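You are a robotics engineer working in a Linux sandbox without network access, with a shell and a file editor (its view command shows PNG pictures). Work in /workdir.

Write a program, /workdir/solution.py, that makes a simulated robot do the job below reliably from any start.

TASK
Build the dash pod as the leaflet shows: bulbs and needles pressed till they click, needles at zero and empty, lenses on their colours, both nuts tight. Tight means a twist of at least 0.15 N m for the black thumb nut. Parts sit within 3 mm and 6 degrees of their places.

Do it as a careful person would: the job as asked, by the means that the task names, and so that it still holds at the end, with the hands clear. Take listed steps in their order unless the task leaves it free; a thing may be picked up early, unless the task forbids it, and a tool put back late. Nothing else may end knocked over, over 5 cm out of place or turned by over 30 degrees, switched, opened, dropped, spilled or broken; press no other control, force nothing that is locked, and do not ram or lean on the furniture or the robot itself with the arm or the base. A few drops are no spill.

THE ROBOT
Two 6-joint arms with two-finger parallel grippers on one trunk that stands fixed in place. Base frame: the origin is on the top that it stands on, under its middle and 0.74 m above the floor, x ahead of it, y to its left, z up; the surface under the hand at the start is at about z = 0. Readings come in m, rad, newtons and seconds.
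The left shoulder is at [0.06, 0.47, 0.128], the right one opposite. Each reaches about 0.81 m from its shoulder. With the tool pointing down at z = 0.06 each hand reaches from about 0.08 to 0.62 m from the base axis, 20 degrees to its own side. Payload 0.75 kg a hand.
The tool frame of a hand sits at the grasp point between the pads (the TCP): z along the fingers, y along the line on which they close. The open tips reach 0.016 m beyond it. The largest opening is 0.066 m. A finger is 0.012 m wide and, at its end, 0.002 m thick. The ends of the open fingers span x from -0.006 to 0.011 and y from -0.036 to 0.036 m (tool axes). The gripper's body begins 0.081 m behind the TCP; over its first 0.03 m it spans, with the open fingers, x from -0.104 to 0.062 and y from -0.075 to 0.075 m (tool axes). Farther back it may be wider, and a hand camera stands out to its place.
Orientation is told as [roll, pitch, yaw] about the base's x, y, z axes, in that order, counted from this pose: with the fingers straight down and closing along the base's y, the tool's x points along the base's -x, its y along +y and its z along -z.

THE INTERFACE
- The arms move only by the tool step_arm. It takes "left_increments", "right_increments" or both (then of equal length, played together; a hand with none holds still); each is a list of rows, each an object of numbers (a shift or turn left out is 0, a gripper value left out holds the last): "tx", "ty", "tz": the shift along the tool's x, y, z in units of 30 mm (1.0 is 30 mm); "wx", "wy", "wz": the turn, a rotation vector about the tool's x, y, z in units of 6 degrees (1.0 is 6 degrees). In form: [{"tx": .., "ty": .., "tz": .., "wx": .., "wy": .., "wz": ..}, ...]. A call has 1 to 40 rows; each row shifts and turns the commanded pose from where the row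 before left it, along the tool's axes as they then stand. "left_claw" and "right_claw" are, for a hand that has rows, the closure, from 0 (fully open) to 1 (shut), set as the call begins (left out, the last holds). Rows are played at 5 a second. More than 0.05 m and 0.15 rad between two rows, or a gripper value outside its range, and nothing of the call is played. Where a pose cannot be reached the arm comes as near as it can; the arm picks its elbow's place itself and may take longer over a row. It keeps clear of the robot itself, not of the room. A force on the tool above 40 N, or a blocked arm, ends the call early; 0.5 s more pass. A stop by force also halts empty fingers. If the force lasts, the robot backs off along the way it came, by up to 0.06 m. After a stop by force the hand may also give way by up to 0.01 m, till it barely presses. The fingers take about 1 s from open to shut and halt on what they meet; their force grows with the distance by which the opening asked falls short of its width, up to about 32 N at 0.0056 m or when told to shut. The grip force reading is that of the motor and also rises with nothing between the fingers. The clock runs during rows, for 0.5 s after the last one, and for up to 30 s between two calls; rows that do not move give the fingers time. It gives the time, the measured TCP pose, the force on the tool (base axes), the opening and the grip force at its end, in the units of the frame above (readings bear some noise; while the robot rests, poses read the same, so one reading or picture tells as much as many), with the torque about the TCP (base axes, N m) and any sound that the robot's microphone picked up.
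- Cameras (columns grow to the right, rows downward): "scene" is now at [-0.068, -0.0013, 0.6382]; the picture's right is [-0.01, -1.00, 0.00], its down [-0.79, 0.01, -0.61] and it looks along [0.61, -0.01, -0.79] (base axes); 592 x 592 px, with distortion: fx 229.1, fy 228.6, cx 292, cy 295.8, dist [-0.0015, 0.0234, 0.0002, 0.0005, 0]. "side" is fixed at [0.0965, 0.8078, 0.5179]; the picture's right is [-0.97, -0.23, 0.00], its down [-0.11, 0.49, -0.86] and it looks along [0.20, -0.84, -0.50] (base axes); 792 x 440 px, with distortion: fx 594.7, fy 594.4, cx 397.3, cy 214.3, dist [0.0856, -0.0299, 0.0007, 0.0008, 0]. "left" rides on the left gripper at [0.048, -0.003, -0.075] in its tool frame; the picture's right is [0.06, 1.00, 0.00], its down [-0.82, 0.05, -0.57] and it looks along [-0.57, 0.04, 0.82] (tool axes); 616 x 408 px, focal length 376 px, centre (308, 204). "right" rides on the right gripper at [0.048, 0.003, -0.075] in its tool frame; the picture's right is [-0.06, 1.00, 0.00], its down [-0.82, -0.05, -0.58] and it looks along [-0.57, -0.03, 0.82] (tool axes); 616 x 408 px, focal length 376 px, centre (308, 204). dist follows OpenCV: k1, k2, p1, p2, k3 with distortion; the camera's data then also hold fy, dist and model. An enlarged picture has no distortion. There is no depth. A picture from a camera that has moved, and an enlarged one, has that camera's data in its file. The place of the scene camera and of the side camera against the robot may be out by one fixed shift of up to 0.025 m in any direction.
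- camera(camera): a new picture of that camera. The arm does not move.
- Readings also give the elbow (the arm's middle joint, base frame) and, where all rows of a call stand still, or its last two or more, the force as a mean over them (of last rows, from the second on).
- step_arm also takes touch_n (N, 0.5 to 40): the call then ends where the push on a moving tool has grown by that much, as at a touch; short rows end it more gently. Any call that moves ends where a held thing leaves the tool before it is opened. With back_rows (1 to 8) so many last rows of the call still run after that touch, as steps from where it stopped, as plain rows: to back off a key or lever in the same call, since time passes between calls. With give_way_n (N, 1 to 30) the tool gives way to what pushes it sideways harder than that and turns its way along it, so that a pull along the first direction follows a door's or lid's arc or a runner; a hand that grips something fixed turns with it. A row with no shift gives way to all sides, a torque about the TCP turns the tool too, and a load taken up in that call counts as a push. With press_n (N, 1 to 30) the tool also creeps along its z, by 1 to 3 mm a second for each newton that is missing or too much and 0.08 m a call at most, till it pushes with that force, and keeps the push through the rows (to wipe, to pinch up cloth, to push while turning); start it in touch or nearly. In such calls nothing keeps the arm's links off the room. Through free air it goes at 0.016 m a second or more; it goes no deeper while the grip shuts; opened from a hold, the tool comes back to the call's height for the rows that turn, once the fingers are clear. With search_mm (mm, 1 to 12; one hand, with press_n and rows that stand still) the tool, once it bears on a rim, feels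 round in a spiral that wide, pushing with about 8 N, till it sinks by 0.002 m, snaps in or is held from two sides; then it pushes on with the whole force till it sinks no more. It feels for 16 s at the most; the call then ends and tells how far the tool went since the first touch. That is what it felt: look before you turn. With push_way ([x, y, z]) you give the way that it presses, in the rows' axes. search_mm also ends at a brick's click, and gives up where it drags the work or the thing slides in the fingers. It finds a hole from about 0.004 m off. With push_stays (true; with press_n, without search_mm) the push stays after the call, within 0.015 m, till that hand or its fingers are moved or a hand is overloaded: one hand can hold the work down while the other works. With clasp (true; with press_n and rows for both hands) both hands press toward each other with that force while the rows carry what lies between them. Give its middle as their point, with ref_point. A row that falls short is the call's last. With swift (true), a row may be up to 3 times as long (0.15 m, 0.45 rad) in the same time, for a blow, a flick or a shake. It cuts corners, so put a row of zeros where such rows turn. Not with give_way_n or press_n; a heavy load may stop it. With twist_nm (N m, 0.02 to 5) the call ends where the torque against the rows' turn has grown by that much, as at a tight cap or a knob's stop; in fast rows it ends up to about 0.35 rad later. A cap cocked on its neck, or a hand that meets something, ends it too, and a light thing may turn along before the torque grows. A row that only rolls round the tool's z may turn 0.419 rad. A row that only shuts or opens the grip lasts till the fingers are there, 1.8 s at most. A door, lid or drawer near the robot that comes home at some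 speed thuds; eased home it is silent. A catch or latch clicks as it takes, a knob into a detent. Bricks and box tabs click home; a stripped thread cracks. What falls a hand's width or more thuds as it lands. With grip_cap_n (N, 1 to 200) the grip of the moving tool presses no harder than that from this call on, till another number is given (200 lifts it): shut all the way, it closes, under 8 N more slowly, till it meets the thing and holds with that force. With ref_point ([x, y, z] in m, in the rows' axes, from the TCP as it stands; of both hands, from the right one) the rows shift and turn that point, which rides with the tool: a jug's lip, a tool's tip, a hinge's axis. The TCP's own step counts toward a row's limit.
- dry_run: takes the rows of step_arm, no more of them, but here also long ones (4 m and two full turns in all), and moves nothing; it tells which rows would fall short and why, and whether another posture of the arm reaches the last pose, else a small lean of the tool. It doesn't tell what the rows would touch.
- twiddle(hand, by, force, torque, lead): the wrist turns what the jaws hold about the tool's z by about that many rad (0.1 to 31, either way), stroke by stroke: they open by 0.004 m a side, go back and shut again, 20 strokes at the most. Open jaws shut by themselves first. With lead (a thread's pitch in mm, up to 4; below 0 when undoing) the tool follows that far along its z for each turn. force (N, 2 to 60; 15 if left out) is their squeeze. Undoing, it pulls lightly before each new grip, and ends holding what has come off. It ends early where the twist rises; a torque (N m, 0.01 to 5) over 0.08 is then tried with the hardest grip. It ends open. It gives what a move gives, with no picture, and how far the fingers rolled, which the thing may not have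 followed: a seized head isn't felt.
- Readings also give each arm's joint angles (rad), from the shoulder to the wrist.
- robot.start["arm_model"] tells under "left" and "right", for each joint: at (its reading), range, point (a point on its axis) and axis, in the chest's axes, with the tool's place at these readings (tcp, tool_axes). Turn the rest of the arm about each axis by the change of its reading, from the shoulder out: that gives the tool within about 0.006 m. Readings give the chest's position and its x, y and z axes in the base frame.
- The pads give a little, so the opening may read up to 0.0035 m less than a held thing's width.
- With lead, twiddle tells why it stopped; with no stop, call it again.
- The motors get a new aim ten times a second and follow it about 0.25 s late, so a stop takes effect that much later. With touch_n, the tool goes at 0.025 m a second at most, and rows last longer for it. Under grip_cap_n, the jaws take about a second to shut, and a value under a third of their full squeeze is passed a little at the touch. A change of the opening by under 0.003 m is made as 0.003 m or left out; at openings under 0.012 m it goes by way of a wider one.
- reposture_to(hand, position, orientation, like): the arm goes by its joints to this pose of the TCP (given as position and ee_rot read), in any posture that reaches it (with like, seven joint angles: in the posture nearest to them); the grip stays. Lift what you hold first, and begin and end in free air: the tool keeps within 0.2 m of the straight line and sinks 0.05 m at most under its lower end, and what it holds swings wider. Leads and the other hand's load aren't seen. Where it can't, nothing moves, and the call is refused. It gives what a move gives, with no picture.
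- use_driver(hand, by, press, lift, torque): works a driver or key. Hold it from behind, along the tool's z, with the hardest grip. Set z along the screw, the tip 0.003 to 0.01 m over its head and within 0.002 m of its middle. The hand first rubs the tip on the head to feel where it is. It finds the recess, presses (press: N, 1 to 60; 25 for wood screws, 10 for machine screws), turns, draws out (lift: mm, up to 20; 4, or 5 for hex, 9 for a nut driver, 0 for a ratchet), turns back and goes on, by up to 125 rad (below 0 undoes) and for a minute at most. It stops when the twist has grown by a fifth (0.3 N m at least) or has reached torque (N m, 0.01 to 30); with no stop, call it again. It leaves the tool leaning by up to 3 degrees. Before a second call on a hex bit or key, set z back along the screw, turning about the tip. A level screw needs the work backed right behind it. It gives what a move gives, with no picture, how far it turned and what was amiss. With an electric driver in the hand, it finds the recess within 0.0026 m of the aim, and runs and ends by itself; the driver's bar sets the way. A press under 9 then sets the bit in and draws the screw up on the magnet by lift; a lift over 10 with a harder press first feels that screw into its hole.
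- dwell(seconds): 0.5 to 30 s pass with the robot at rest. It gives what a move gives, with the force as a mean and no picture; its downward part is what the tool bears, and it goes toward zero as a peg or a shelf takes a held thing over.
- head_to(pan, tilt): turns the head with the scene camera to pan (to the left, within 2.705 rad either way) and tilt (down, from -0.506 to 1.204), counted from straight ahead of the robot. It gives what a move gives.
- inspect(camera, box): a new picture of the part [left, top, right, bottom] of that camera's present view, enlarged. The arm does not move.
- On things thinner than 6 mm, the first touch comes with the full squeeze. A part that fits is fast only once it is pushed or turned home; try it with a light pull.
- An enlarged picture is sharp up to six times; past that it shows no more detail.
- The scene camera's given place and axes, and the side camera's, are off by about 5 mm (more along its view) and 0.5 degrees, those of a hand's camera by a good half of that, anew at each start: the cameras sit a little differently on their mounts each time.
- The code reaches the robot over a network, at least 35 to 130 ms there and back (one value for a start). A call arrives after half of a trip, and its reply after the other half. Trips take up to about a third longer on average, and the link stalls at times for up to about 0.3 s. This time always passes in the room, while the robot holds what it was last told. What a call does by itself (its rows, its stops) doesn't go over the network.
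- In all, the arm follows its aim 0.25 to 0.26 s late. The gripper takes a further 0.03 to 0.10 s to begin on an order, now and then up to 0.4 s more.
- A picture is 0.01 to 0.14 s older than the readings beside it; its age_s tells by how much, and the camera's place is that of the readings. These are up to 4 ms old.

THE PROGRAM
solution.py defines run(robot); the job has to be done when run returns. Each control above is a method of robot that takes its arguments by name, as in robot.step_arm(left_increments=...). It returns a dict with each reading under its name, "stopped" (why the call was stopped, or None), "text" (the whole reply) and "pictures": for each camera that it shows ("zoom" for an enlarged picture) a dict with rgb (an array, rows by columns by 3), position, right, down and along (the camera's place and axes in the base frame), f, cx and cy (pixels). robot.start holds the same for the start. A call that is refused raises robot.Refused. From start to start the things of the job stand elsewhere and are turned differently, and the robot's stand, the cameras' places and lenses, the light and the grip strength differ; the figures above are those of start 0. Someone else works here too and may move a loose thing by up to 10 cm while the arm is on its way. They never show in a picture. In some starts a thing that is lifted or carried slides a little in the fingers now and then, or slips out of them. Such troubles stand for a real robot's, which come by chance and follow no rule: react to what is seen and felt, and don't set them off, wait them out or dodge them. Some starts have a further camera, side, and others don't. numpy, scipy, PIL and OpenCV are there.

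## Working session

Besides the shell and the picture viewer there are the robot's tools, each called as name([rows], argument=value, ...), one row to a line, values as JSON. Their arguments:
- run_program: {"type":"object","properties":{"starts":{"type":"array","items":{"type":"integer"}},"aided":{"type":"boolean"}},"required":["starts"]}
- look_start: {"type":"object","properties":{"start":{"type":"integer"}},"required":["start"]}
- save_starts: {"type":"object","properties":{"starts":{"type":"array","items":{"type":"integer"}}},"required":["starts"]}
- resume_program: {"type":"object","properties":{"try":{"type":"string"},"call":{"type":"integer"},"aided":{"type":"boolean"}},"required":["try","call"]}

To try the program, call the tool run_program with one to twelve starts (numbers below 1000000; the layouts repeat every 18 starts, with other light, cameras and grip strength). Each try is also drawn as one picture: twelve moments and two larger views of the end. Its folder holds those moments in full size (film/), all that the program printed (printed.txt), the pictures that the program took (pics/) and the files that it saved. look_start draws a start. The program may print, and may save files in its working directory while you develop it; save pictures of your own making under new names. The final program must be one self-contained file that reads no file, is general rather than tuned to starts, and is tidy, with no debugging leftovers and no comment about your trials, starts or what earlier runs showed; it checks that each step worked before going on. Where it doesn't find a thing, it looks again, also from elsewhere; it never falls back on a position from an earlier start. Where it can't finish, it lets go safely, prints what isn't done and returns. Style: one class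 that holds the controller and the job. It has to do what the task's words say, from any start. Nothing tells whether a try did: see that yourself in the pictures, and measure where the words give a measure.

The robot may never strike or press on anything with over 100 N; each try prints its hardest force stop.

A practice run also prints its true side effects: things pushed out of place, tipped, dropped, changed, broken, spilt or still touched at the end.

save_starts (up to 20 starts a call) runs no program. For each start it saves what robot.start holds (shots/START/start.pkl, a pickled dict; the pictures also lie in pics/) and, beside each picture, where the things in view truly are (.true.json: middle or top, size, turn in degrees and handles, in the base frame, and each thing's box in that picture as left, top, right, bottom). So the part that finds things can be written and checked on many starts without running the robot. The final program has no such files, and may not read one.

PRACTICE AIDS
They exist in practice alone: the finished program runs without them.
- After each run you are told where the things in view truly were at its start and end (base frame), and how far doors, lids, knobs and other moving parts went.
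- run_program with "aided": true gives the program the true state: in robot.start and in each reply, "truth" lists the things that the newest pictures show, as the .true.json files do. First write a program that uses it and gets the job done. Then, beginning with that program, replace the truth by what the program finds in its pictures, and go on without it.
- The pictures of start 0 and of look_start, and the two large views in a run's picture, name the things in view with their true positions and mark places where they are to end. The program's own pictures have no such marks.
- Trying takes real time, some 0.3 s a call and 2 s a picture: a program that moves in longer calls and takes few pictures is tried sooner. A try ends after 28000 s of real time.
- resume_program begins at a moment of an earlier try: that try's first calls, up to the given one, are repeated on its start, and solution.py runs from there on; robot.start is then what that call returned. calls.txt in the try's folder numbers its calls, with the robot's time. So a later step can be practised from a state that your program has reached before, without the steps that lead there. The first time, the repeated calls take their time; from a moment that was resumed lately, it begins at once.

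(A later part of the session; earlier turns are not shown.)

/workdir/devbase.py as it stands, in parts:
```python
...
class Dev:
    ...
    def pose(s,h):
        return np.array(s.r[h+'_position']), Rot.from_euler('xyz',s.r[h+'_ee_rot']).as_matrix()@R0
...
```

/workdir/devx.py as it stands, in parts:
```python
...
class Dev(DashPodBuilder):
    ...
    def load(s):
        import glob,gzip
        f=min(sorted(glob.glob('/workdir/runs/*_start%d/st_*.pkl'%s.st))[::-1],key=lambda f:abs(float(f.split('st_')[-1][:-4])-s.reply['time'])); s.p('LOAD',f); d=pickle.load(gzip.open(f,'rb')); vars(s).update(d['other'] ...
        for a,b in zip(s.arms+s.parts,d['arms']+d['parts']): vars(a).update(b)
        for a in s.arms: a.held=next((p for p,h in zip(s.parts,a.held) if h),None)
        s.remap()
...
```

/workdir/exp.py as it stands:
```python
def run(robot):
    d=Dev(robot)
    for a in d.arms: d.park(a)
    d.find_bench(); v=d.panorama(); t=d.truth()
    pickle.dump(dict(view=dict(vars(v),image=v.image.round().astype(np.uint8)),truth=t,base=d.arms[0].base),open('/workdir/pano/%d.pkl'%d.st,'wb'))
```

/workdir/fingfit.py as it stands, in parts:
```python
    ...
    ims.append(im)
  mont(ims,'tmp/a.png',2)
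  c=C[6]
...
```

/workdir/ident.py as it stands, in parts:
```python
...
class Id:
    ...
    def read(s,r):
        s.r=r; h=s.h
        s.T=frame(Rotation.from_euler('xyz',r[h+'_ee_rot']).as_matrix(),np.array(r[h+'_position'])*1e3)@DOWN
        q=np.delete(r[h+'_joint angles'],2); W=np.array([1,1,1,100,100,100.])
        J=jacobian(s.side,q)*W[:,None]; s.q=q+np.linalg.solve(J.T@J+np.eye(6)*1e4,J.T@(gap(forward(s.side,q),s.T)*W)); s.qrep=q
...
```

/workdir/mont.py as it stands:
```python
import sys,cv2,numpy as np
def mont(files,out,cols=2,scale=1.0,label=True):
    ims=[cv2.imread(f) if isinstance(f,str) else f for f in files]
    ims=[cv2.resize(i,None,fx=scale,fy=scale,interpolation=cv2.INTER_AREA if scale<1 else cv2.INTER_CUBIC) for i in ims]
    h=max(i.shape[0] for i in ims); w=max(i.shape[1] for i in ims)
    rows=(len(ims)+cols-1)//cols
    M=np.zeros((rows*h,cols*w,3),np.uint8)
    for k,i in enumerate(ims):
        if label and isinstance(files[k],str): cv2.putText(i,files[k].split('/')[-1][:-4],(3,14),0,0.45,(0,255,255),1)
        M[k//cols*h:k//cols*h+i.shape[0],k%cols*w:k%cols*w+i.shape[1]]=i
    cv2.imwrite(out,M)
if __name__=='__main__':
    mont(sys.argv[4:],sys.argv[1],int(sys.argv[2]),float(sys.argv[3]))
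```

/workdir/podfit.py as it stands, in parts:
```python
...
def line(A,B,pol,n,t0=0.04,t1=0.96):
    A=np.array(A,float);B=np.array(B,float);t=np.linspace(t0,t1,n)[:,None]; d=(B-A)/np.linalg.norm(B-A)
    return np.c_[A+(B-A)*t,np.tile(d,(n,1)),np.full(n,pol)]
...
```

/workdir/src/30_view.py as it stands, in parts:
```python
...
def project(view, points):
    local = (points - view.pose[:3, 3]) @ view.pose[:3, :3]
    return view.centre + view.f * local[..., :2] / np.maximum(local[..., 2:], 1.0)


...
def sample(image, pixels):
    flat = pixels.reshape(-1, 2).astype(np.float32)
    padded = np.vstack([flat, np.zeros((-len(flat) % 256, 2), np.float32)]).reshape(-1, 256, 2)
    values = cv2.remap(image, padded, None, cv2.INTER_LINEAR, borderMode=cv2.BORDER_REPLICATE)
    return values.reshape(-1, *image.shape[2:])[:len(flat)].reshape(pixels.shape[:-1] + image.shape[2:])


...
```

run_program(starts=[18,19,21,23,28,29,30,31,35], aided=true)

```text
start 18: the program ran to its end; ended at 12 s after 17 calls; force stops 0; side effects: none; picture: runs/025_start18/film.png
truly, at the start (base frame, m): green lamp lens middle [0.337, 0.254, 0.027], turned -94.0 degrees; blue lamp lens middle [0.315, 0.15, 0.027], turned -90.0 degrees; red lamp lens middle [0.383, 0.328, 0.027], turned 93.0 degrees; orange lamp lens middle [0.315, 0.202, 0.027], turned -90.0 degrees; speedometer middle [0.41, 0.183, 0.027], turned -90.0 degrees; fuel gauge middle [0.457, 0.352, 0.023], turned -56.0 degrees; dash pod cover middle [0.411, -0.248, 0.034], turned -90.0 degrees; dash bulb middle [0.275, 0.292, 0.018], turned 176.0 degrees; dash bulb middle [0.196, 0.265, 0.012], turned 180.0 degrees; dash bulb middle [0.25, 0.215, 0.025], turned -90.0 degrees; dash bulb middle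 [0.223, 0.147, 0.018], turned 2.0 degrees; dash bulb middle [0.216, 0.093, 0.018], turned 51.0 degrees; long needle middle [0.236, -0.131, 0.017], turned 52.0 degrees; short needle middle [0.255, -0.231, 0.017], turned -90.0 degrees; black thumb nut middle [0.25, -0.285, 0.019], turned -90.0 degrees; black thumb nut middle [0.301, -0.282, 0.019], turned 83.0 degrees
truly, at the end (base frame, m): green lamp lens middle [0.337, 0.254, 0.027], turned -94.0 degrees; blue lamp lens middle [0.315, 0.15, 0.027], turned -90.0 degrees; red lamp lens middle [0.383, 0.328, 0.027], turned 93.0 degrees; orange lamp lens middle [0.315, 0.202, 0.027], turned -90.0 degrees; speedometer middle [0.41, 0.183, 0.027], turned -90.0 degrees; fuel gauge middle [0.457, 0.352, 0.023], turned -56.0 degrees; dash pod cover middle [0.411, -0.248, 0.034], turned -90.0 degrees; dash bulb middle [0.275, 0.292, 0.018], turned 176.0 degrees; dash bulb middle [0.196, 0.265, 0.012], turned 180.0 degrees; dash bulb middle [0.25, 0.215, 0.025], turned -90.0 degrees; dash bulb middle [0.223, 0.147, 0.018], turned 2.0 degrees; dash bulb middle [0.216, 0.093, 0.018], turned 51.0 degrees; long needle middle [0.236, -0.131, 0.017], turned 52.0 degrees; short needle middle [0.255, -0.231, 0.017], turned -90.0 degrees; black thumb nut middle [0.25, -0.285, 0.019], turned -90.0 degrees; black thumb nut middle [0.301, -0.282, 0.019], turned 83.0 degrees

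start 19: the program ran to its end; ended at 13 s after 15 calls; force stops 0; side effects: none; picture: runs/025_start19/film.png
truly, at the start (base frame, m): green lamp lens middle [0.326, 0.201, 0.027], turned -123.0 degrees; blue lamp lens middle [0.315, 0.1, 0.027], turned -90.0 degrees; red lamp lens middle [0.328, 0.308, 0.015], turned -135.0 degrees; orange lamp lens middle [0.315, 0.152, 0.027], turned -90.0 degrees; speedometer middle [0.44, 0.111, 0.027], turned -140.0 degrees; fuel gauge middle [0.404, 0.311, 0.021], turned -109.0 degrees; dash pod cover middle [0.411, -0.298, 0.034], turned -90.0 degrees; dash bulb middle [0.19, 0.235, 0.006], turned 162.0 degrees; dash bulb middle [0.224, 0.219, 0.018], turned -82.0 degrees; dash bulb middle [0.22, 0.155, 0.018], turned 167.0 degrees; dash bulb middle [0.194, 0.12, 0.006], turned 147.0 degrees; dash bulb middle [0.235, 0.066, 0.018], turned -105.0 degrees; long needle middle [0.217, -0.179, 0.017], turned 140.0 degrees; short needle middle [0.251, -0.283, 0.017], turned -177.0 degrees; black thumb nut middle [0.251, -0.397, 0.019], turned 119.0 degrees; black thumb nut middle [0.326, -0.4, 0.019], turned -128.0 degrees
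truly, at the end (base frame, m): green lamp lens middle [0.326, 0.201, 0.027], turned -123.0 degrees; blue lamp lens middle [0.315, 0.1, 0.027], turned -90.0 degrees; red lamp lens middle [0.328, 0.308, 0.015], turned -135.0 degrees; orange lamp lens middle [0.315, 0.152, 0.027], turned -90.0 degrees; speedometer middle [0.44, 0.111, 0.027], turned -140.0 degrees; fuel gauge middle [0.404, 0.311, 0.021], turned -109.0 degrees; dash pod cover middle [0.411, -0.298, 0.034], turned -90.0 degrees; dash bulb middle [0.19, 0.235, 0.006], turned 162.0 degrees; dash bulb middle [0.224, 0.219, 0.018], turned -82.0 degrees; dash bulb middle [0.22, 0.155, 0.018], turned 167.0 degrees; dash bulb middle [0.194, 0.12, 0.006], turned 147.0 degrees; dash bulb middle [0.235, 0.066, 0.018], turned -105.0 degrees; long needle middle [0.217, -0.179, 0.017], turned 140.0 degrees; short needle middle [0.251, -0.283, 0.017], turned -177.0 degrees; black thumb nut middle [0.251, -0.397, 0.019], turned 119.0 degrees; black thumb nut middle [0.326, -0.4, 0.019], turned -128.0 degrees

start 21: the program ran to its end; ended at 13 s after 22 calls; force stops 0; side effects: none; picture: runs/025_start21/film.png
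truly, at the start (base frame, m): green lamp lens middle [0.345, 0.353, 0.027], turned -5.0 degrees; blue lamp lens middle [0.311, 0.24, 0.027], turned 27.0 degrees; red lamp lens middle [0.307, 0.466, 0.01], turned 2.0 degrees; orange lamp lens middle [0.315, 0.302, 0.027], turned -90.0 degrees; speedometer middle [0.41, 0.283, 0.027], turned -90.0 degrees; fuel gauge middle [0.403, 0.436, 0.027], turned -60.0 degrees; dash pod cover middle [0.447, -0.243, 0.031], turned 4.0 degrees; dash bulb middle [0.256, 0.428, 0.018], turned -86.0 degrees; dash bulb middle [0.201, 0.314, 0.006], turned -154.0 degrees; dash bulb middle [0.215, 0.265, 0.018], turned 45.0 degrees; dash bulb middle [0.25, 0.275, 0.025], turned -90.0 degrees; dash bulb middle [0.224, 0.207, 0.018], turned -23.0 degrees; long needle middle [0.171, 0.017, 0.005], turned -56.0 degrees; short needle middle [0.255, -0.069, 0.017], turned -150.0 degrees; black thumb nut middle [0.255, -0.205, 0.019], turned 11.0 degrees; black thumb nut middle [0.309, -0.183, 0.019], turned -175.0 degrees
truly, at the end (base frame, m): green lamp lens middle [0.345, 0.353, 0.027], turned -5.0 degrees; blue lamp lens middle [0.311, 0.24, 0.027], turned 27.0 degrees; red lamp lens middle [0.307, 0.466, 0.01], turned 2.0 degrees; orange lamp lens middle [0.315, 0.302, 0.027], turned -90.0 degrees; speedometer middle [0.41, 0.283, 0.027], turned -90.0 degrees; fuel gauge middle [0.403, 0.436, 0.027], turned -60.0 degrees; dash pod cover middle [0.447, -0.243, 0.031], turned 4.0 degrees; dash bulb middle [0.256, 0.428, 0.018], turned -86.0 degrees; dash bulb middle [0.201, 0.314, 0.006], turned -154.0 degrees; dash bulb middle [0.215, 0.265, 0.018], turned 45.0 degrees; dash bulb middle [0.25, 0.275, 0.025], turned -90.0 degrees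; dash bulb middle [0.224, 0.207, 0.018], turned -23.0 degrees; long needle middle [0.171, 0.017, 0.005], turned -56.0 degrees; short needle middle [0.255, -0.069, 0.017], turned -150.0 degrees; black thumb nut middle [0.255, -0.205, 0.019], turned 11.0 degrees; black thumb nut middle [0.309, -0.183, 0.019], turned -175.0 degrees

start 23: the program ran to its end; ended at 14 s after 17 calls; force stops 0; side effects: none; picture: runs/025_start23/film.png
truly, at the start (base frame, m): green lamp lens middle [0.326, 0.342, 0.027], turned -165.0 degrees; blue lamp lens middle [0.258, 0.214, 0.027], turned -136.0 degrees; red lamp lens middle [0.298, 0.421, 0.01], turned -4.0 degrees; orange lamp lens middle [0.249, 0.276, 0.027], turned 51.0 degrees; speedometer middle [0.343, 0.232, 0.027], turned -172.0 degrees; fuel gauge middle [0.384, 0.362, 0.027], turned -37.0 degrees; dash pod cover middle [0.398, -0.276, 0.032], turned 176.0 degrees; dash bulb middle [0.217, 0.406, 0.006], turned -127.0 degrees; dash bulb middle [0.199, 0.363, 0.018], turned -89.0 degrees; dash bulb middle [0.166, 0.272, 0.018], turned -67.0 degrees; dash bulb middle [0.2, 0.225, 0.025], turned -90.0 degrees; dash bulb middle [0.168, 0.159, 0.018], turned 28.0 degrees; long needle middle [0.171, -0.088, 0.017], turned 118.0 degrees; short needle middle [0.216, -0.113, 0.017], turned -111.0 degrees; black thumb nut middle [0.202, -0.204, 0.019], turned -130.0 degrees; black thumb nut middle [0.255, -0.255, 0.019], turned -90.0 degrees
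truly, at the end (base frame, m): green lamp lens middle [0.326, 0.342, 0.027], turned -165.0 degrees; blue lamp lens middle [0.258, 0.214, 0.027], turned -136.0 degrees; red lamp lens middle [0.298, 0.421, 0.01], turned -4.0 degrees; orange lamp lens middle [0.249, 0.276, 0.027], turned 51.0 degrees; speedometer middle [0.343, 0.232, 0.027], turned -172.0 degrees; fuel gauge middle [0.384, 0.362, 0.027], turned -37.0 degrees; dash pod cover middle [0.398, -0.276, 0.032], turned 176.0 degrees; dash bulb middle [0.217, 0.406, 0.006], turned -127.0 degrees; dash bulb middle [0.199, 0.363, 0.018], turned -89.0 degrees; dash bulb middle [0.166, 0.272, 0.018], turned -67.0 degrees; dash bulb middle [0.2, 0.225, 0.025], turned -90.0 degrees; dash bulb middle [0.168, 0.159, 0.018], turned 28.0 degrees; long needle middle [0.171, -0.088, 0.017], turned 118.0 degrees; short needle middle [0.216, -0.113, 0.017], turned -111.0 degrees; black thumb nut middle [0.202, -0.204, 0.019], turned -130.0 degrees; black thumb nut middle [0.255, -0.255, 0.019], turned -90.0 degrees

start 28: the program ran to its end; ended at 13 s after 17 calls; force stops 0; side effects: none; picture: runs/025_start28/film.png
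truly, at the start (base frame, m): green lamp lens middle [0.326, 0.24, 0.027], turned -112.0 degrees; blue lamp lens middle [0.315, 0.15, 0.027], turned -90.0 degrees; red lamp lens middle [0.38, 0.332, 0.027], turned 27.0 degrees; orange lamp lens middle [0.315, 0.202, 0.027], turned -90.0 degrees; speedometer middle [0.43, 0.166, 0.027], turned 51.0 degrees; fuel gauge middle [0.508, 0.283, 0.021], turned -131.0 degrees; dash pod cover middle [0.411, -0.248, 0.034], turned -90.0 degrees; dash bulb middle [0.196, 0.322, 0.006], turned 24.0 degrees; dash bulb middle [0.272, 0.269, 0.018], turned 1.0 degrees; dash bulb middle [0.273, 0.211, 0.018], turned -23.0 degrees; dash bulb middle [0.218, 0.176, 0.018], turned 77.0 degrees; dash bulb middle [0.225, 0.125, 0.018], turned 6.0 degrees; long needle middle [0.186, -0.208, 0.005], turned 97.0 degrees; short needle middle [0.266, -0.195, 0.017], turned 41.0 degrees; black thumb nut middle [0.242, -0.357, 0.019], turned -1.0 degrees; black thumb nut middle [0.295, -0.33, 0.019], turned -48.0 degrees
truly, at the end (base frame, m): green lamp lens middle [0.326, 0.24, 0.027], turned -112.0 degrees; blue lamp lens middle [0.315, 0.15, 0.027], turned -90.0 degrees; red lamp lens middle [0.38, 0.332, 0.027], turned 27.0 degrees; orange lamp lens middle [0.315, 0.202, 0.027], turned -90.0 degrees; speedometer middle [0.43, 0.166, 0.027], turned 51.0 degrees; fuel gauge middle [0.508, 0.283, 0.021], turned -131.0 degrees; dash pod cover middle [0.411, -0.248, 0.034], turned -90.0 degrees; dash bulb middle [0.196, 0.322, 0.006], turned 24.0 degrees; dash bulb middle [0.272, 0.269, 0.018], turned 1.0 degrees; dash bulb middle [0.273, 0.211, 0.018], turned -23.0 degrees; dash bulb middle [0.218, 0.176, 0.018], turned 77.0 degrees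; dash bulb middle [0.225, 0.125, 0.018], turned 6.0 degrees; long needle middle [0.186, -0.208, 0.005], turned 97.0 degrees; short needle middle [0.266, -0.195, 0.017], turned 41.0 degrees; black thumb nut middle [0.242, -0.357, 0.019], turned -1.0 degrees; black thumb nut middle [0.295, -0.33, 0.019], turned -48.0 degrees

start 29: the program ran to its end; ended at 13 s after 22 calls; force stops 0; side effects: none; picture: runs/025_start29/film.png
truly, at the start (base frame, m): green lamp lens middle [0.32, 0.392, 0.027], turned -47.0 degrees; blue lamp lens middle [0.315, 0.25, 0.027], turned -90.0 degrees; red lamp lens middle [0.291, 0.467, 0.01], turned 0.0 degrees; orange lamp lens middle [0.357, 0.339, 0.027], turned -175.0 degrees; speedometer middle [0.381, 0.263, 0.027], turned -22.0 degrees; fuel gauge middle [0.505, 0.405, 0.021], turned -93.0 degrees; dash pod cover middle [0.411, -0.148, 0.034], turned -90.0 degrees; dash bulb middle [0.245, 0.433, 0.018], turned -37.0 degrees; dash bulb middle [0.276, 0.377, 0.018], turned -45.0 degrees; dash bulb middle [0.165, 0.35, 0.006], turned 146.0 degrees; dash bulb middle [0.273, 0.311, 0.018], turned 40.0 degrees; dash bulb middle [0.227, 0.277, 0.018], turned 23.0 degrees; long needle middle [0.216, -0.067, 0.017], turned -26.0 degrees; short needle middle [0.277, -0.147, 0.017], turned -162.0 degrees; black thumb nut middle [0.212, -0.184, 0.019], turned -150.0 degrees; black thumb nut middle [0.312, -0.233, 0.019], turned 136.0 degrees
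truly, at the end (base frame, m): green lamp lens middle [0.32, 0.392, 0.027], turned -47.0 degrees; blue lamp lens middle [0.315, 0.25, 0.027], turned -90.0 degrees; red lamp lens middle [0.291, 0.467, 0.01], turned 0.0 degrees; orange lamp lens middle [0.357, 0.339, 0.027], turned -175.0 degrees; speedometer middle [0.381, 0.263, 0.027], turned -22.0 degrees; fuel gauge middle [0.505, 0.405, 0.021], turned -93.0 degrees; dash pod cover middle [0.411, -0.148, 0.034], turned -90.0 degrees; dash bulb middle [0.245, 0.433, 0.018], turned -37.0 degrees; dash bulb middle [0.276, 0.377, 0.018], turned -45.0 degrees; dash bulb middle [0.165, 0.35, 0.006], turned 146.0 degrees; dash bulb middle [0.273, 0.311, 0.018], turned 40.0 degrees; dash bulb middle [0.227, 0.277, 0.018], turned 23.0 degrees; long needle middle [0.216, -0.067, 0.017], turned -26.0 degrees; short needle middle [0.277, -0.147, 0.017], turned -162.0 degrees; black thumb nut middle [0.212, -0.184, 0.019], turned -150.0 degrees; black thumb nut middle [0.312, -0.233, 0.019], turned 136.0 degrees

start 30: the program ran to its end; ended at 13 s after 17 calls; force stops 0; side effects: none; picture: runs/025_start30/film.png
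truly, at the start (base frame, m): green lamp lens middle [0.287, 0.283, 0.027], turned 34.0 degrees; blue lamp lens middle [0.265, 0.15, 0.027], turned -90.0 degrees; red lamp lens middle [0.326, 0.338, 0.027], turned 119.0 degrees; orange lamp lens middle [0.253, 0.224, 0.027], turned -162.0 degrees; speedometer middle [0.345, 0.2, 0.027], turned -108.0 degrees; fuel gauge middle [0.433, 0.355, 0.022], turned 72.0 degrees; dash pod cover middle [0.347, -0.27, 0.034], turned 90.0 degrees; dash bulb middle [0.212, 0.348, 0.006], turned -177.0 degrees; dash bulb middle [0.2, 0.255, 0.025], turned -90.0 degrees; dash bulb middle [0.172, 0.192, 0.018], turned 33.0 degrees; dash bulb middle [0.2, 0.175, 0.025], turned -90.0 degrees; dash bulb middle [0.228, 0.145, 0.018], turned 75.0 degrees; long needle middle [0.14, -0.073, 0.005], turned 21.0 degrees; short needle middle [0.207, -0.147, 0.017], turned 99.0 degrees; black thumb nut middle [0.2, -0.285, 0.019], turned -90.0 degrees; black thumb nut middle [0.255, -0.305, 0.019], turned -90.0 degrees
truly, at the end (base frame, m): green lamp lens middle [0.287, 0.283, 0.027], turned 34.0 degrees; blue lamp lens middle [0.265, 0.15, 0.027], turned -90.0 degrees; red lamp lens middle [0.326, 0.338, 0.027], turned 119.0 degrees; orange lamp lens middle [0.253, 0.224, 0.027], turned -162.0 degrees; speedometer middle [0.345, 0.2, 0.027], turned -108.0 degrees; fuel gauge middle [0.433, 0.355, 0.022], turned 72.0 degrees; dash pod cover middle [0.347, -0.27, 0.034], turned 90.0 degrees; dash bulb middle [0.212, 0.348, 0.006], turned -177.0 degrees; dash bulb middle [0.2, 0.255, 0.025], turned -90.0 degrees; dash bulb middle [0.172, 0.192, 0.018], turned 33.0 degrees; dash bulb middle [0.2, 0.175, 0.025], turned -90.0 degrees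; dash bulb middle [0.228, 0.145, 0.018], turned 75.0 degrees; long needle middle [0.14, -0.073, 0.005], turned 21.0 degrees; short needle middle [0.207, -0.147, 0.017], turned 99.0 degrees; black thumb nut middle [0.2, -0.285, 0.019], turned -90.0 degrees; black thumb nut middle [0.255, -0.305, 0.019], turned -90.0 degrees

start 31: the program ran to its end; ended at 12 s after 25 calls; force stops 0; side effects: none; picture: runs/025_start31/film.png
truly, at the start (base frame, m): green lamp lens middle [0.302, 0.217, 0.027], turned -67.0 degrees; blue lamp lens middle [0.315, 0.1, 0.027], turned -90.0 degrees; red lamp lens middle [0.315, 0.256, 0.027], turned -90.0 degrees; orange lamp lens middle [0.315, 0.152, 0.027], turned -90.0 degrees; speedometer middle [0.433, 0.114, 0.027], turned -81.0 degrees; fuel gauge middle [0.385, 0.263, 0.027], turned 145.0 degrees; dash pod cover middle [0.493, -0.369, 0.031], turned 9.0 degrees; dash bulb middle [0.278, 0.261, 0.018], turned 9.0 degrees; dash bulb middle [0.25, 0.205, 0.025], turned -90.0 degrees; dash bulb middle [0.25, 0.165, 0.025], turned -90.0 degrees; dash bulb middle [0.2, 0.107, 0.009], turned 152.0 degrees; dash bulb middle [0.193, 0.086, 0.006], turned 150.0 degrees; long needle middle [0.193, -0.189, 0.005], turned -7.0 degrees; short needle middle [0.285, -0.252, 0.017], turned 111.0 degrees; black thumb nut middle [0.192, -0.326, 0.012], turned 96.0 degrees; black thumb nut middle [0.323, -0.446, 0.007], turned 3.0 degrees
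truly, at the end (base frame, m): green lamp lens middle [0.302, 0.217, 0.027], turned -67.0 degrees; blue lamp lens middle [0.315, 0.1, 0.027], turned -90.0 degrees; red lamp lens middle [0.315, 0.256, 0.027], turned -90.0 degrees; orange lamp lens middle [0.315, 0.152, 0.027], turned -90.0 degrees; speedometer middle [0.433, 0.114, 0.027], turned -81.0 degrees; fuel gauge middle [0.385, 0.263, 0.027], turned 145.0 degrees; dash pod cover middle [0.493, -0.369, 0.031], turned 9.0 degrees; dash bulb middle [0.278, 0.261, 0.018], turned 9.0 degrees; dash bulb middle [0.25, 0.205, 0.025], turned -90.0 degrees; dash bulb middle [0.25, 0.165, 0.025], turned -90.0 degrees; dash bulb middle [0.2, 0.107, 0.009], turned 152.0 degrees; dash bulb middle [0.193, 0.086, 0.006], turned 150.0 degrees; long needle middle [0.193, -0.189, 0.005], turned -7.0 degrees; short needle middle [0.285, -0.252, 0.017], turned 111.0 degrees; black thumb nut middle [0.192, -0.326, 0.012], turned 96.0 degrees; black thumb nut middle [0.323, -0.446, 0.007], turned 3.0 degrees

start 35: the program ran to its end; ended at 13 s after 17 calls; force stops 0; side effects: none; picture: runs/025_start35/film.png
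truly, at the start (base frame, m): green lamp lens middle [0.266, 0.253, 0.027], turned -165.0 degrees; blue lamp lens middle [0.191, 0.138, 0.027], turned 32.0 degrees; red lamp lens middle [0.222, 0.36, 0.015], turned -60.0 degrees; orange lamp lens middle [0.215, 0.202, 0.027], turned -90.0 degrees; speedometer middle [0.351, 0.212, 0.027], turned 176.0 degrees; fuel gauge middle [0.409, 0.335, 0.021], turned 73.0 degrees; dash pod cover middle [0.311, -0.248, 0.034], turned -90.0 degrees; dash bulb middle [0.16, 0.372, 0.006], turned 175.0 degrees; dash bulb middle [0.078, 0.306, 0.006], turned -133.0 degrees; dash bulb middle [0.092, 0.157, 0.006], turned -167.0 degrees; dash bulb middle [0.15, 0.175, 0.025], turned -90.0 degrees; dash bulb middle [0.113, 0.114, 0.018], turned 61.0 degrees; long needle middle [0.137, -0.166, 0.017], turned 85.0 degrees; short needle middle [0.174, -0.23, 0.017], turned 81.0 degrees; black thumb nut middle [0.124, -0.274, 0.019], turned -154.0 degrees; black thumb nut middle [0.229, -0.303, 0.019], turned -92.0 degrees
truly, at the end (base frame, m): green lamp lens middle [0.266, 0.253, 0.027], turned -165.0 degrees; blue lamp lens middle [0.191, 0.138, 0.027], turned 32.0 degrees; red lamp lens middle [0.222, 0.36, 0.015], turned -60.0 degrees; orange lamp lens middle [0.215, 0.202, 0.027], turned -90.0 degrees; speedometer middle [0.351, 0.212, 0.027], turned 176.0 degrees; fuel gauge middle [0.409, 0.335, 0.021], turned 73.0 degrees; dash pod cover middle [0.311, -0.248, 0.034], turned -90.0 degrees; dash bulb middle [0.16, 0.372, 0.006], turned 175.0 degrees; dash bulb middle [0.078, 0.306, 0.006], turned -133.0 degrees; dash bulb middle [0.092, 0.157, 0.006], turned -167.0 degrees; dash bulb middle [0.15, 0.175, 0.025], turned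 -90.0 degrees; dash bulb middle [0.113, 0.114, 0.018], turned 61.0 degrees; long needle middle [0.137, -0.166, 0.017], turned 85.0 degrees; short needle middle [0.174, -0.23, 0.017], turned 81.0 degrees; black thumb nut middle [0.124, -0.274, 0.019], turned -154.0 degrees; black thumb nut middle [0.229, -0.303, 0.019], turned -92.0 degrees
```

```bash
cd /workdir && python3 - <<'E'
import pickle,glob,cv2,numpy as np
from mont import mont
ims=[]
for f in sorted(glob.glob('pano/*.pkl')):
    v=pickle.load(open(f,'rb'))['view']; im=v['image'][:,:,::-1].copy(); print(f,im.shape)
    im[v['covered']>0]//=2; cv2.putText(im,f,(10,50),0,2,(0,255,255),3); ims.append(im)
mont(ims[:8],'tmp/a.png',2,0.38)
E
```

```text
pano/18.pkl (931, 2434, 3)
pano/19.pkl (961, 2183, 3)
pano/21.pkl (1230, 2727, 3)
pano/23.pkl (1079, 2451, 3)
pano/28.pkl (916, 2352, 3)
pano/29.pkl (1266, 2484, 3)
pano/30.pkl (958, 2397, 3)
pano/31.pkl (1367, 2908, 3)
pano/35.pkl (910, 2425, 3)
```

View /workdir/tmp/a.png

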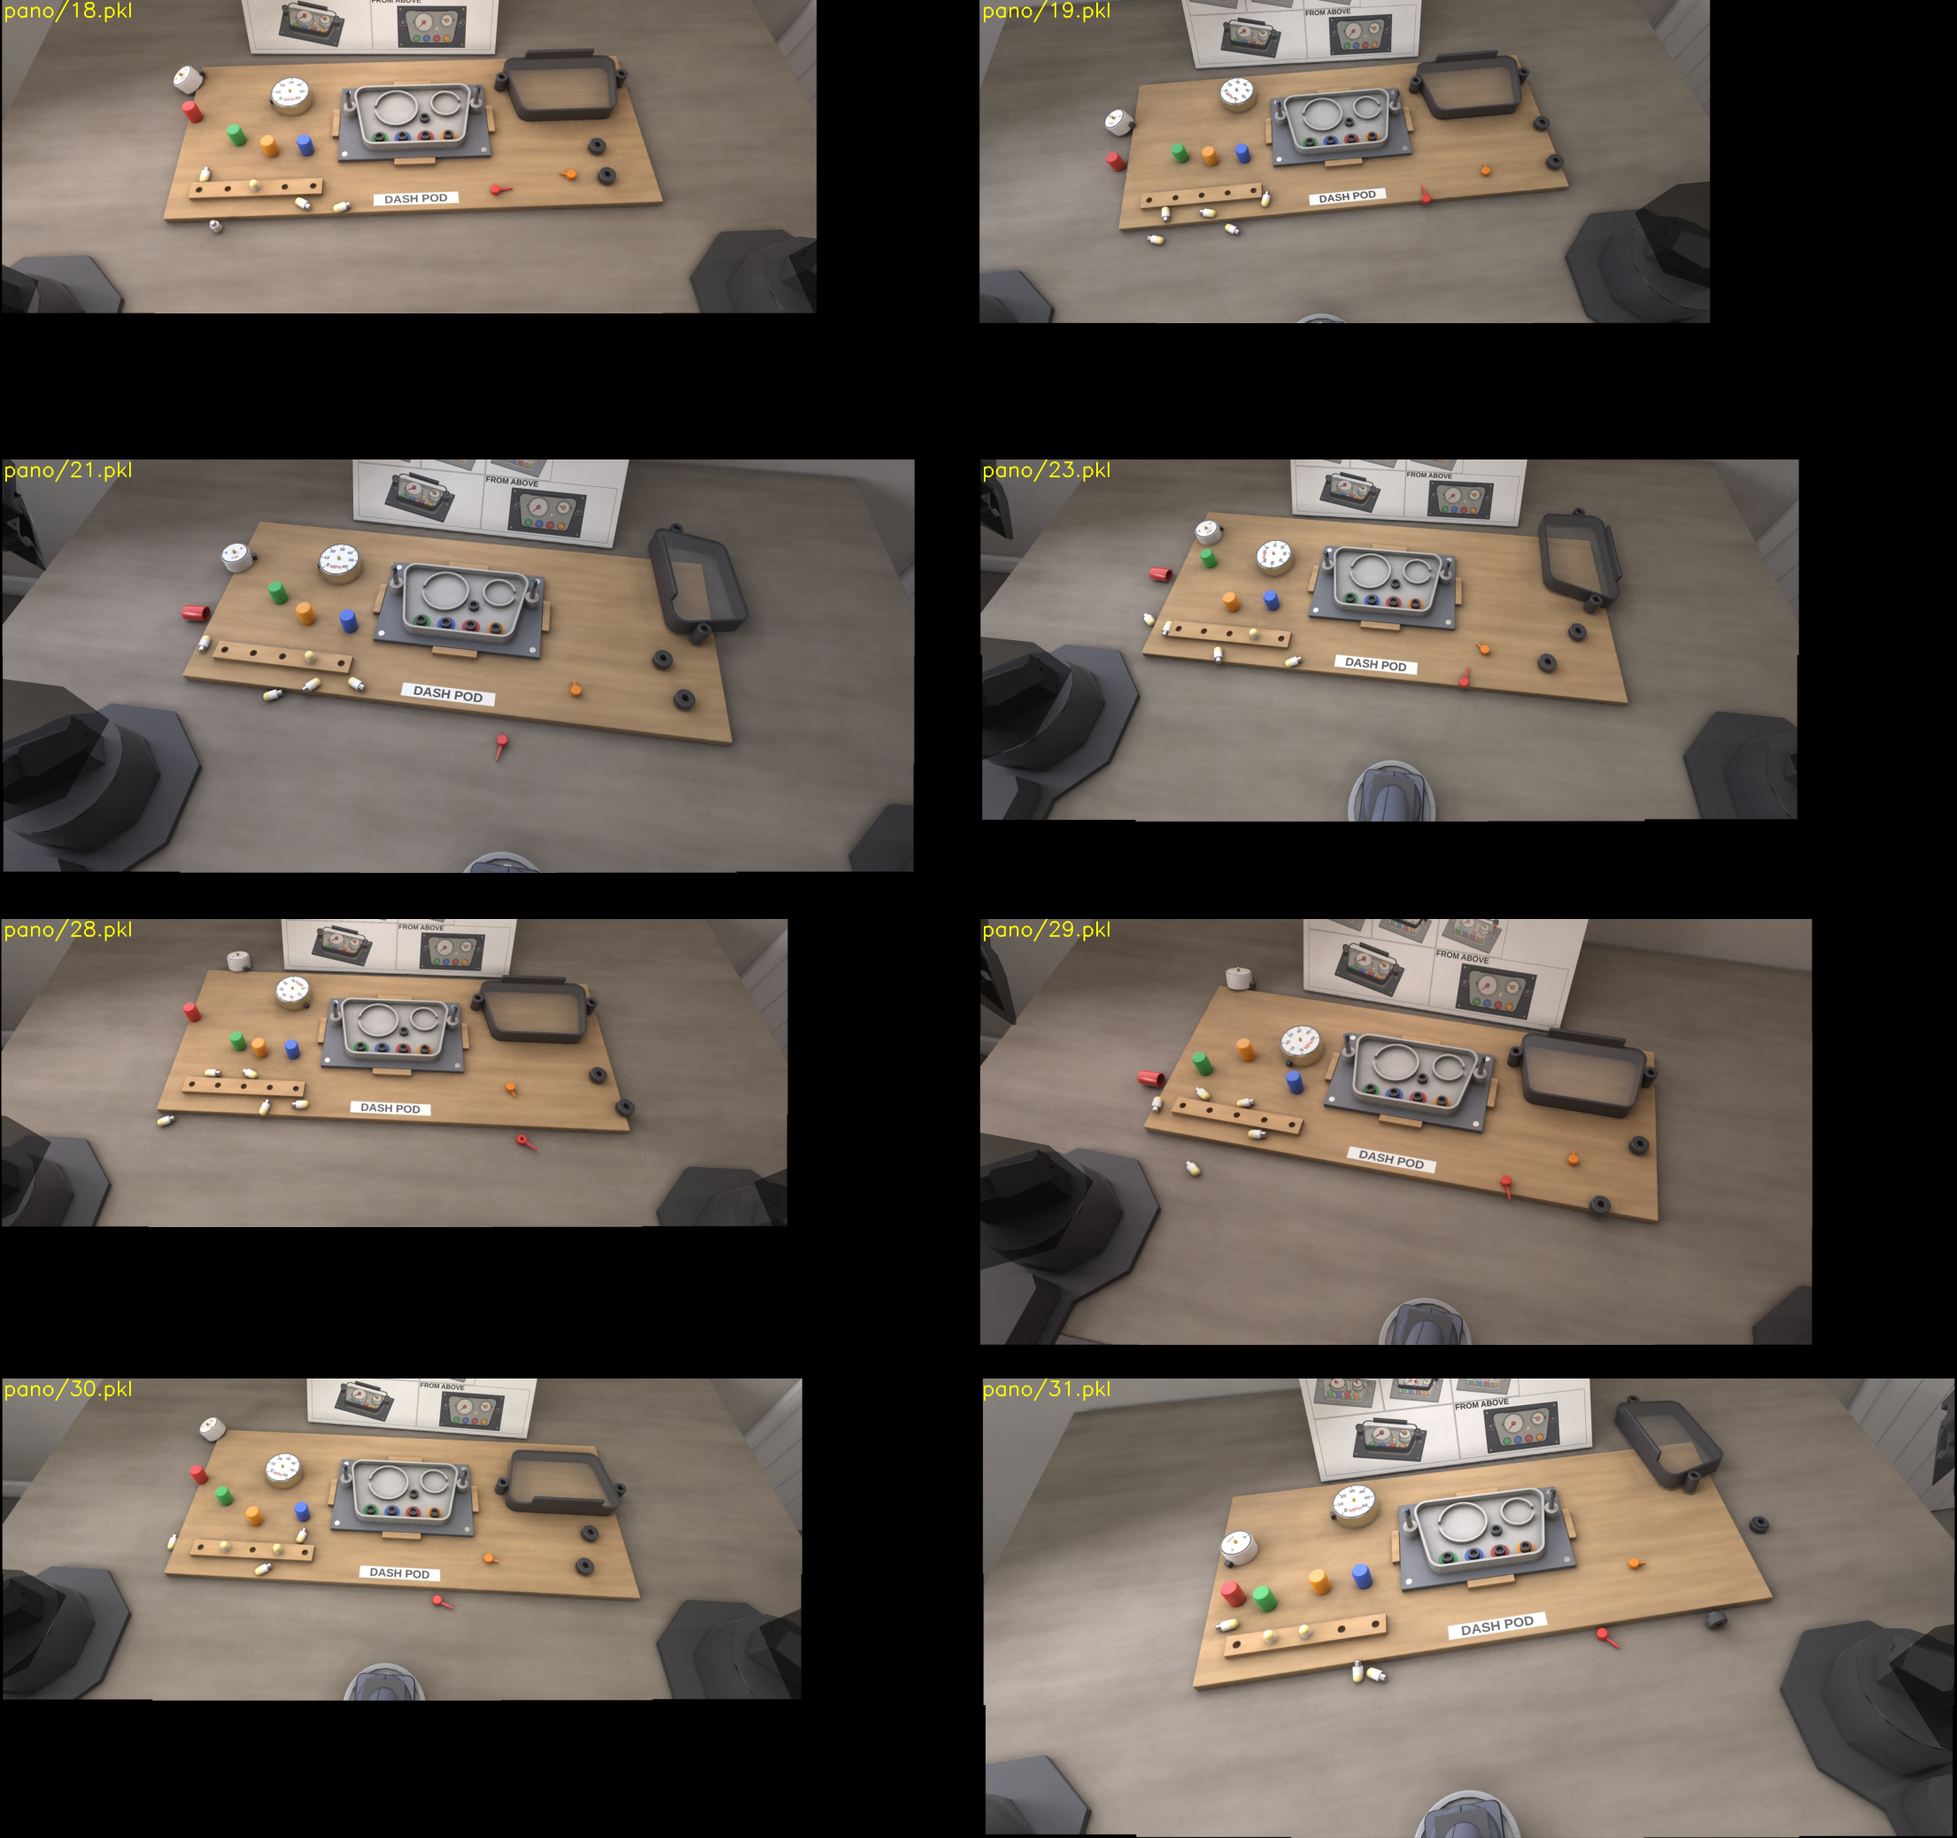

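```bash
cd /workdir
cat > pn.py <<'E'
import glob,pickle
exec(''.join(open(f).read() for f in sorted(glob.glob('/workdir/src/*.py')))+open('/workdir/devx.py').read())
from mont import mont
def pano(s):
    d=pickle.load(open('/workdir/pano/%d.pkl'%s,'rb')); v=Record(**d['view']); v.image=v.image.astype(np.float32); return v,d['truth'],d['base']
STARTS=sorted(int(f.split('/')[-1][:-4]) for f in glob.glob('/workdir/pano/*.pkl'))
NAME={'dash bulb':'bulb','black thumb nut':'nut','dash pod cover':'cover'}
def nm(t): return NAME.get(t['name'],t['name'].replace(' lamp',''))
def ground_point(v,px,z):
    r=v.pose[:3,:3]@np.r_[(np.array(px)-v.centre)/v.f,1]; return v.pose[:3,3]+r*(z-v.pose[2,3])/r[2]
E
python3 - <<'E'
from pn import *
ims=[]
for s in STARTS:
    v,T,B=pano(s)
    x,y=np.meshgrid(np.arange(260,120,-1.),np.arange(320,-320,-1.),indexing='ij')
    im=sample(v.image,project(v,np.stack([x,y,0*x],-1)))[:,:,::-1].astype(np.uint8).copy()
    for yy in range(-300,301,100): cv2.line(im,(320-yy,125),(320-yy,140),(0,0,255))
    for xx in (160,180,200): cv2.line(im,(0,260-xx),(20,260-xx),(0,0,255))
    ims.append(im)
mont(ims[:8],'tmp/a.png',2,1.0)
ims=[]
for s in (21,28,31):
    v,T,B=pano(s)
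    for t in T:
        if nm(t) in('cover','blue lens','green lens'): continue
        c=project(v,t['c']); h=max(t['size'])*1000*.75*v.f/np.linalg.norm(t['c']-v.pose[:3,3]); sc=55/h
        ims.append(cv2.warpAffine(v.image[:,:,::-1].astype(np.uint8),np.array([[sc,0,55-c[0]*sc],[0,sc,55-c[1]*sc]]),(110,110),flags=cv2.INTER_CUBIC))
mont(ims,'tmp/b.png',13,1.0)
mont([cv2.imread('tmp/a.png'),cv2.imread('tmp/b.png')],'tmp/a.png',1,1.0)
E
```

```text
(no output)
```

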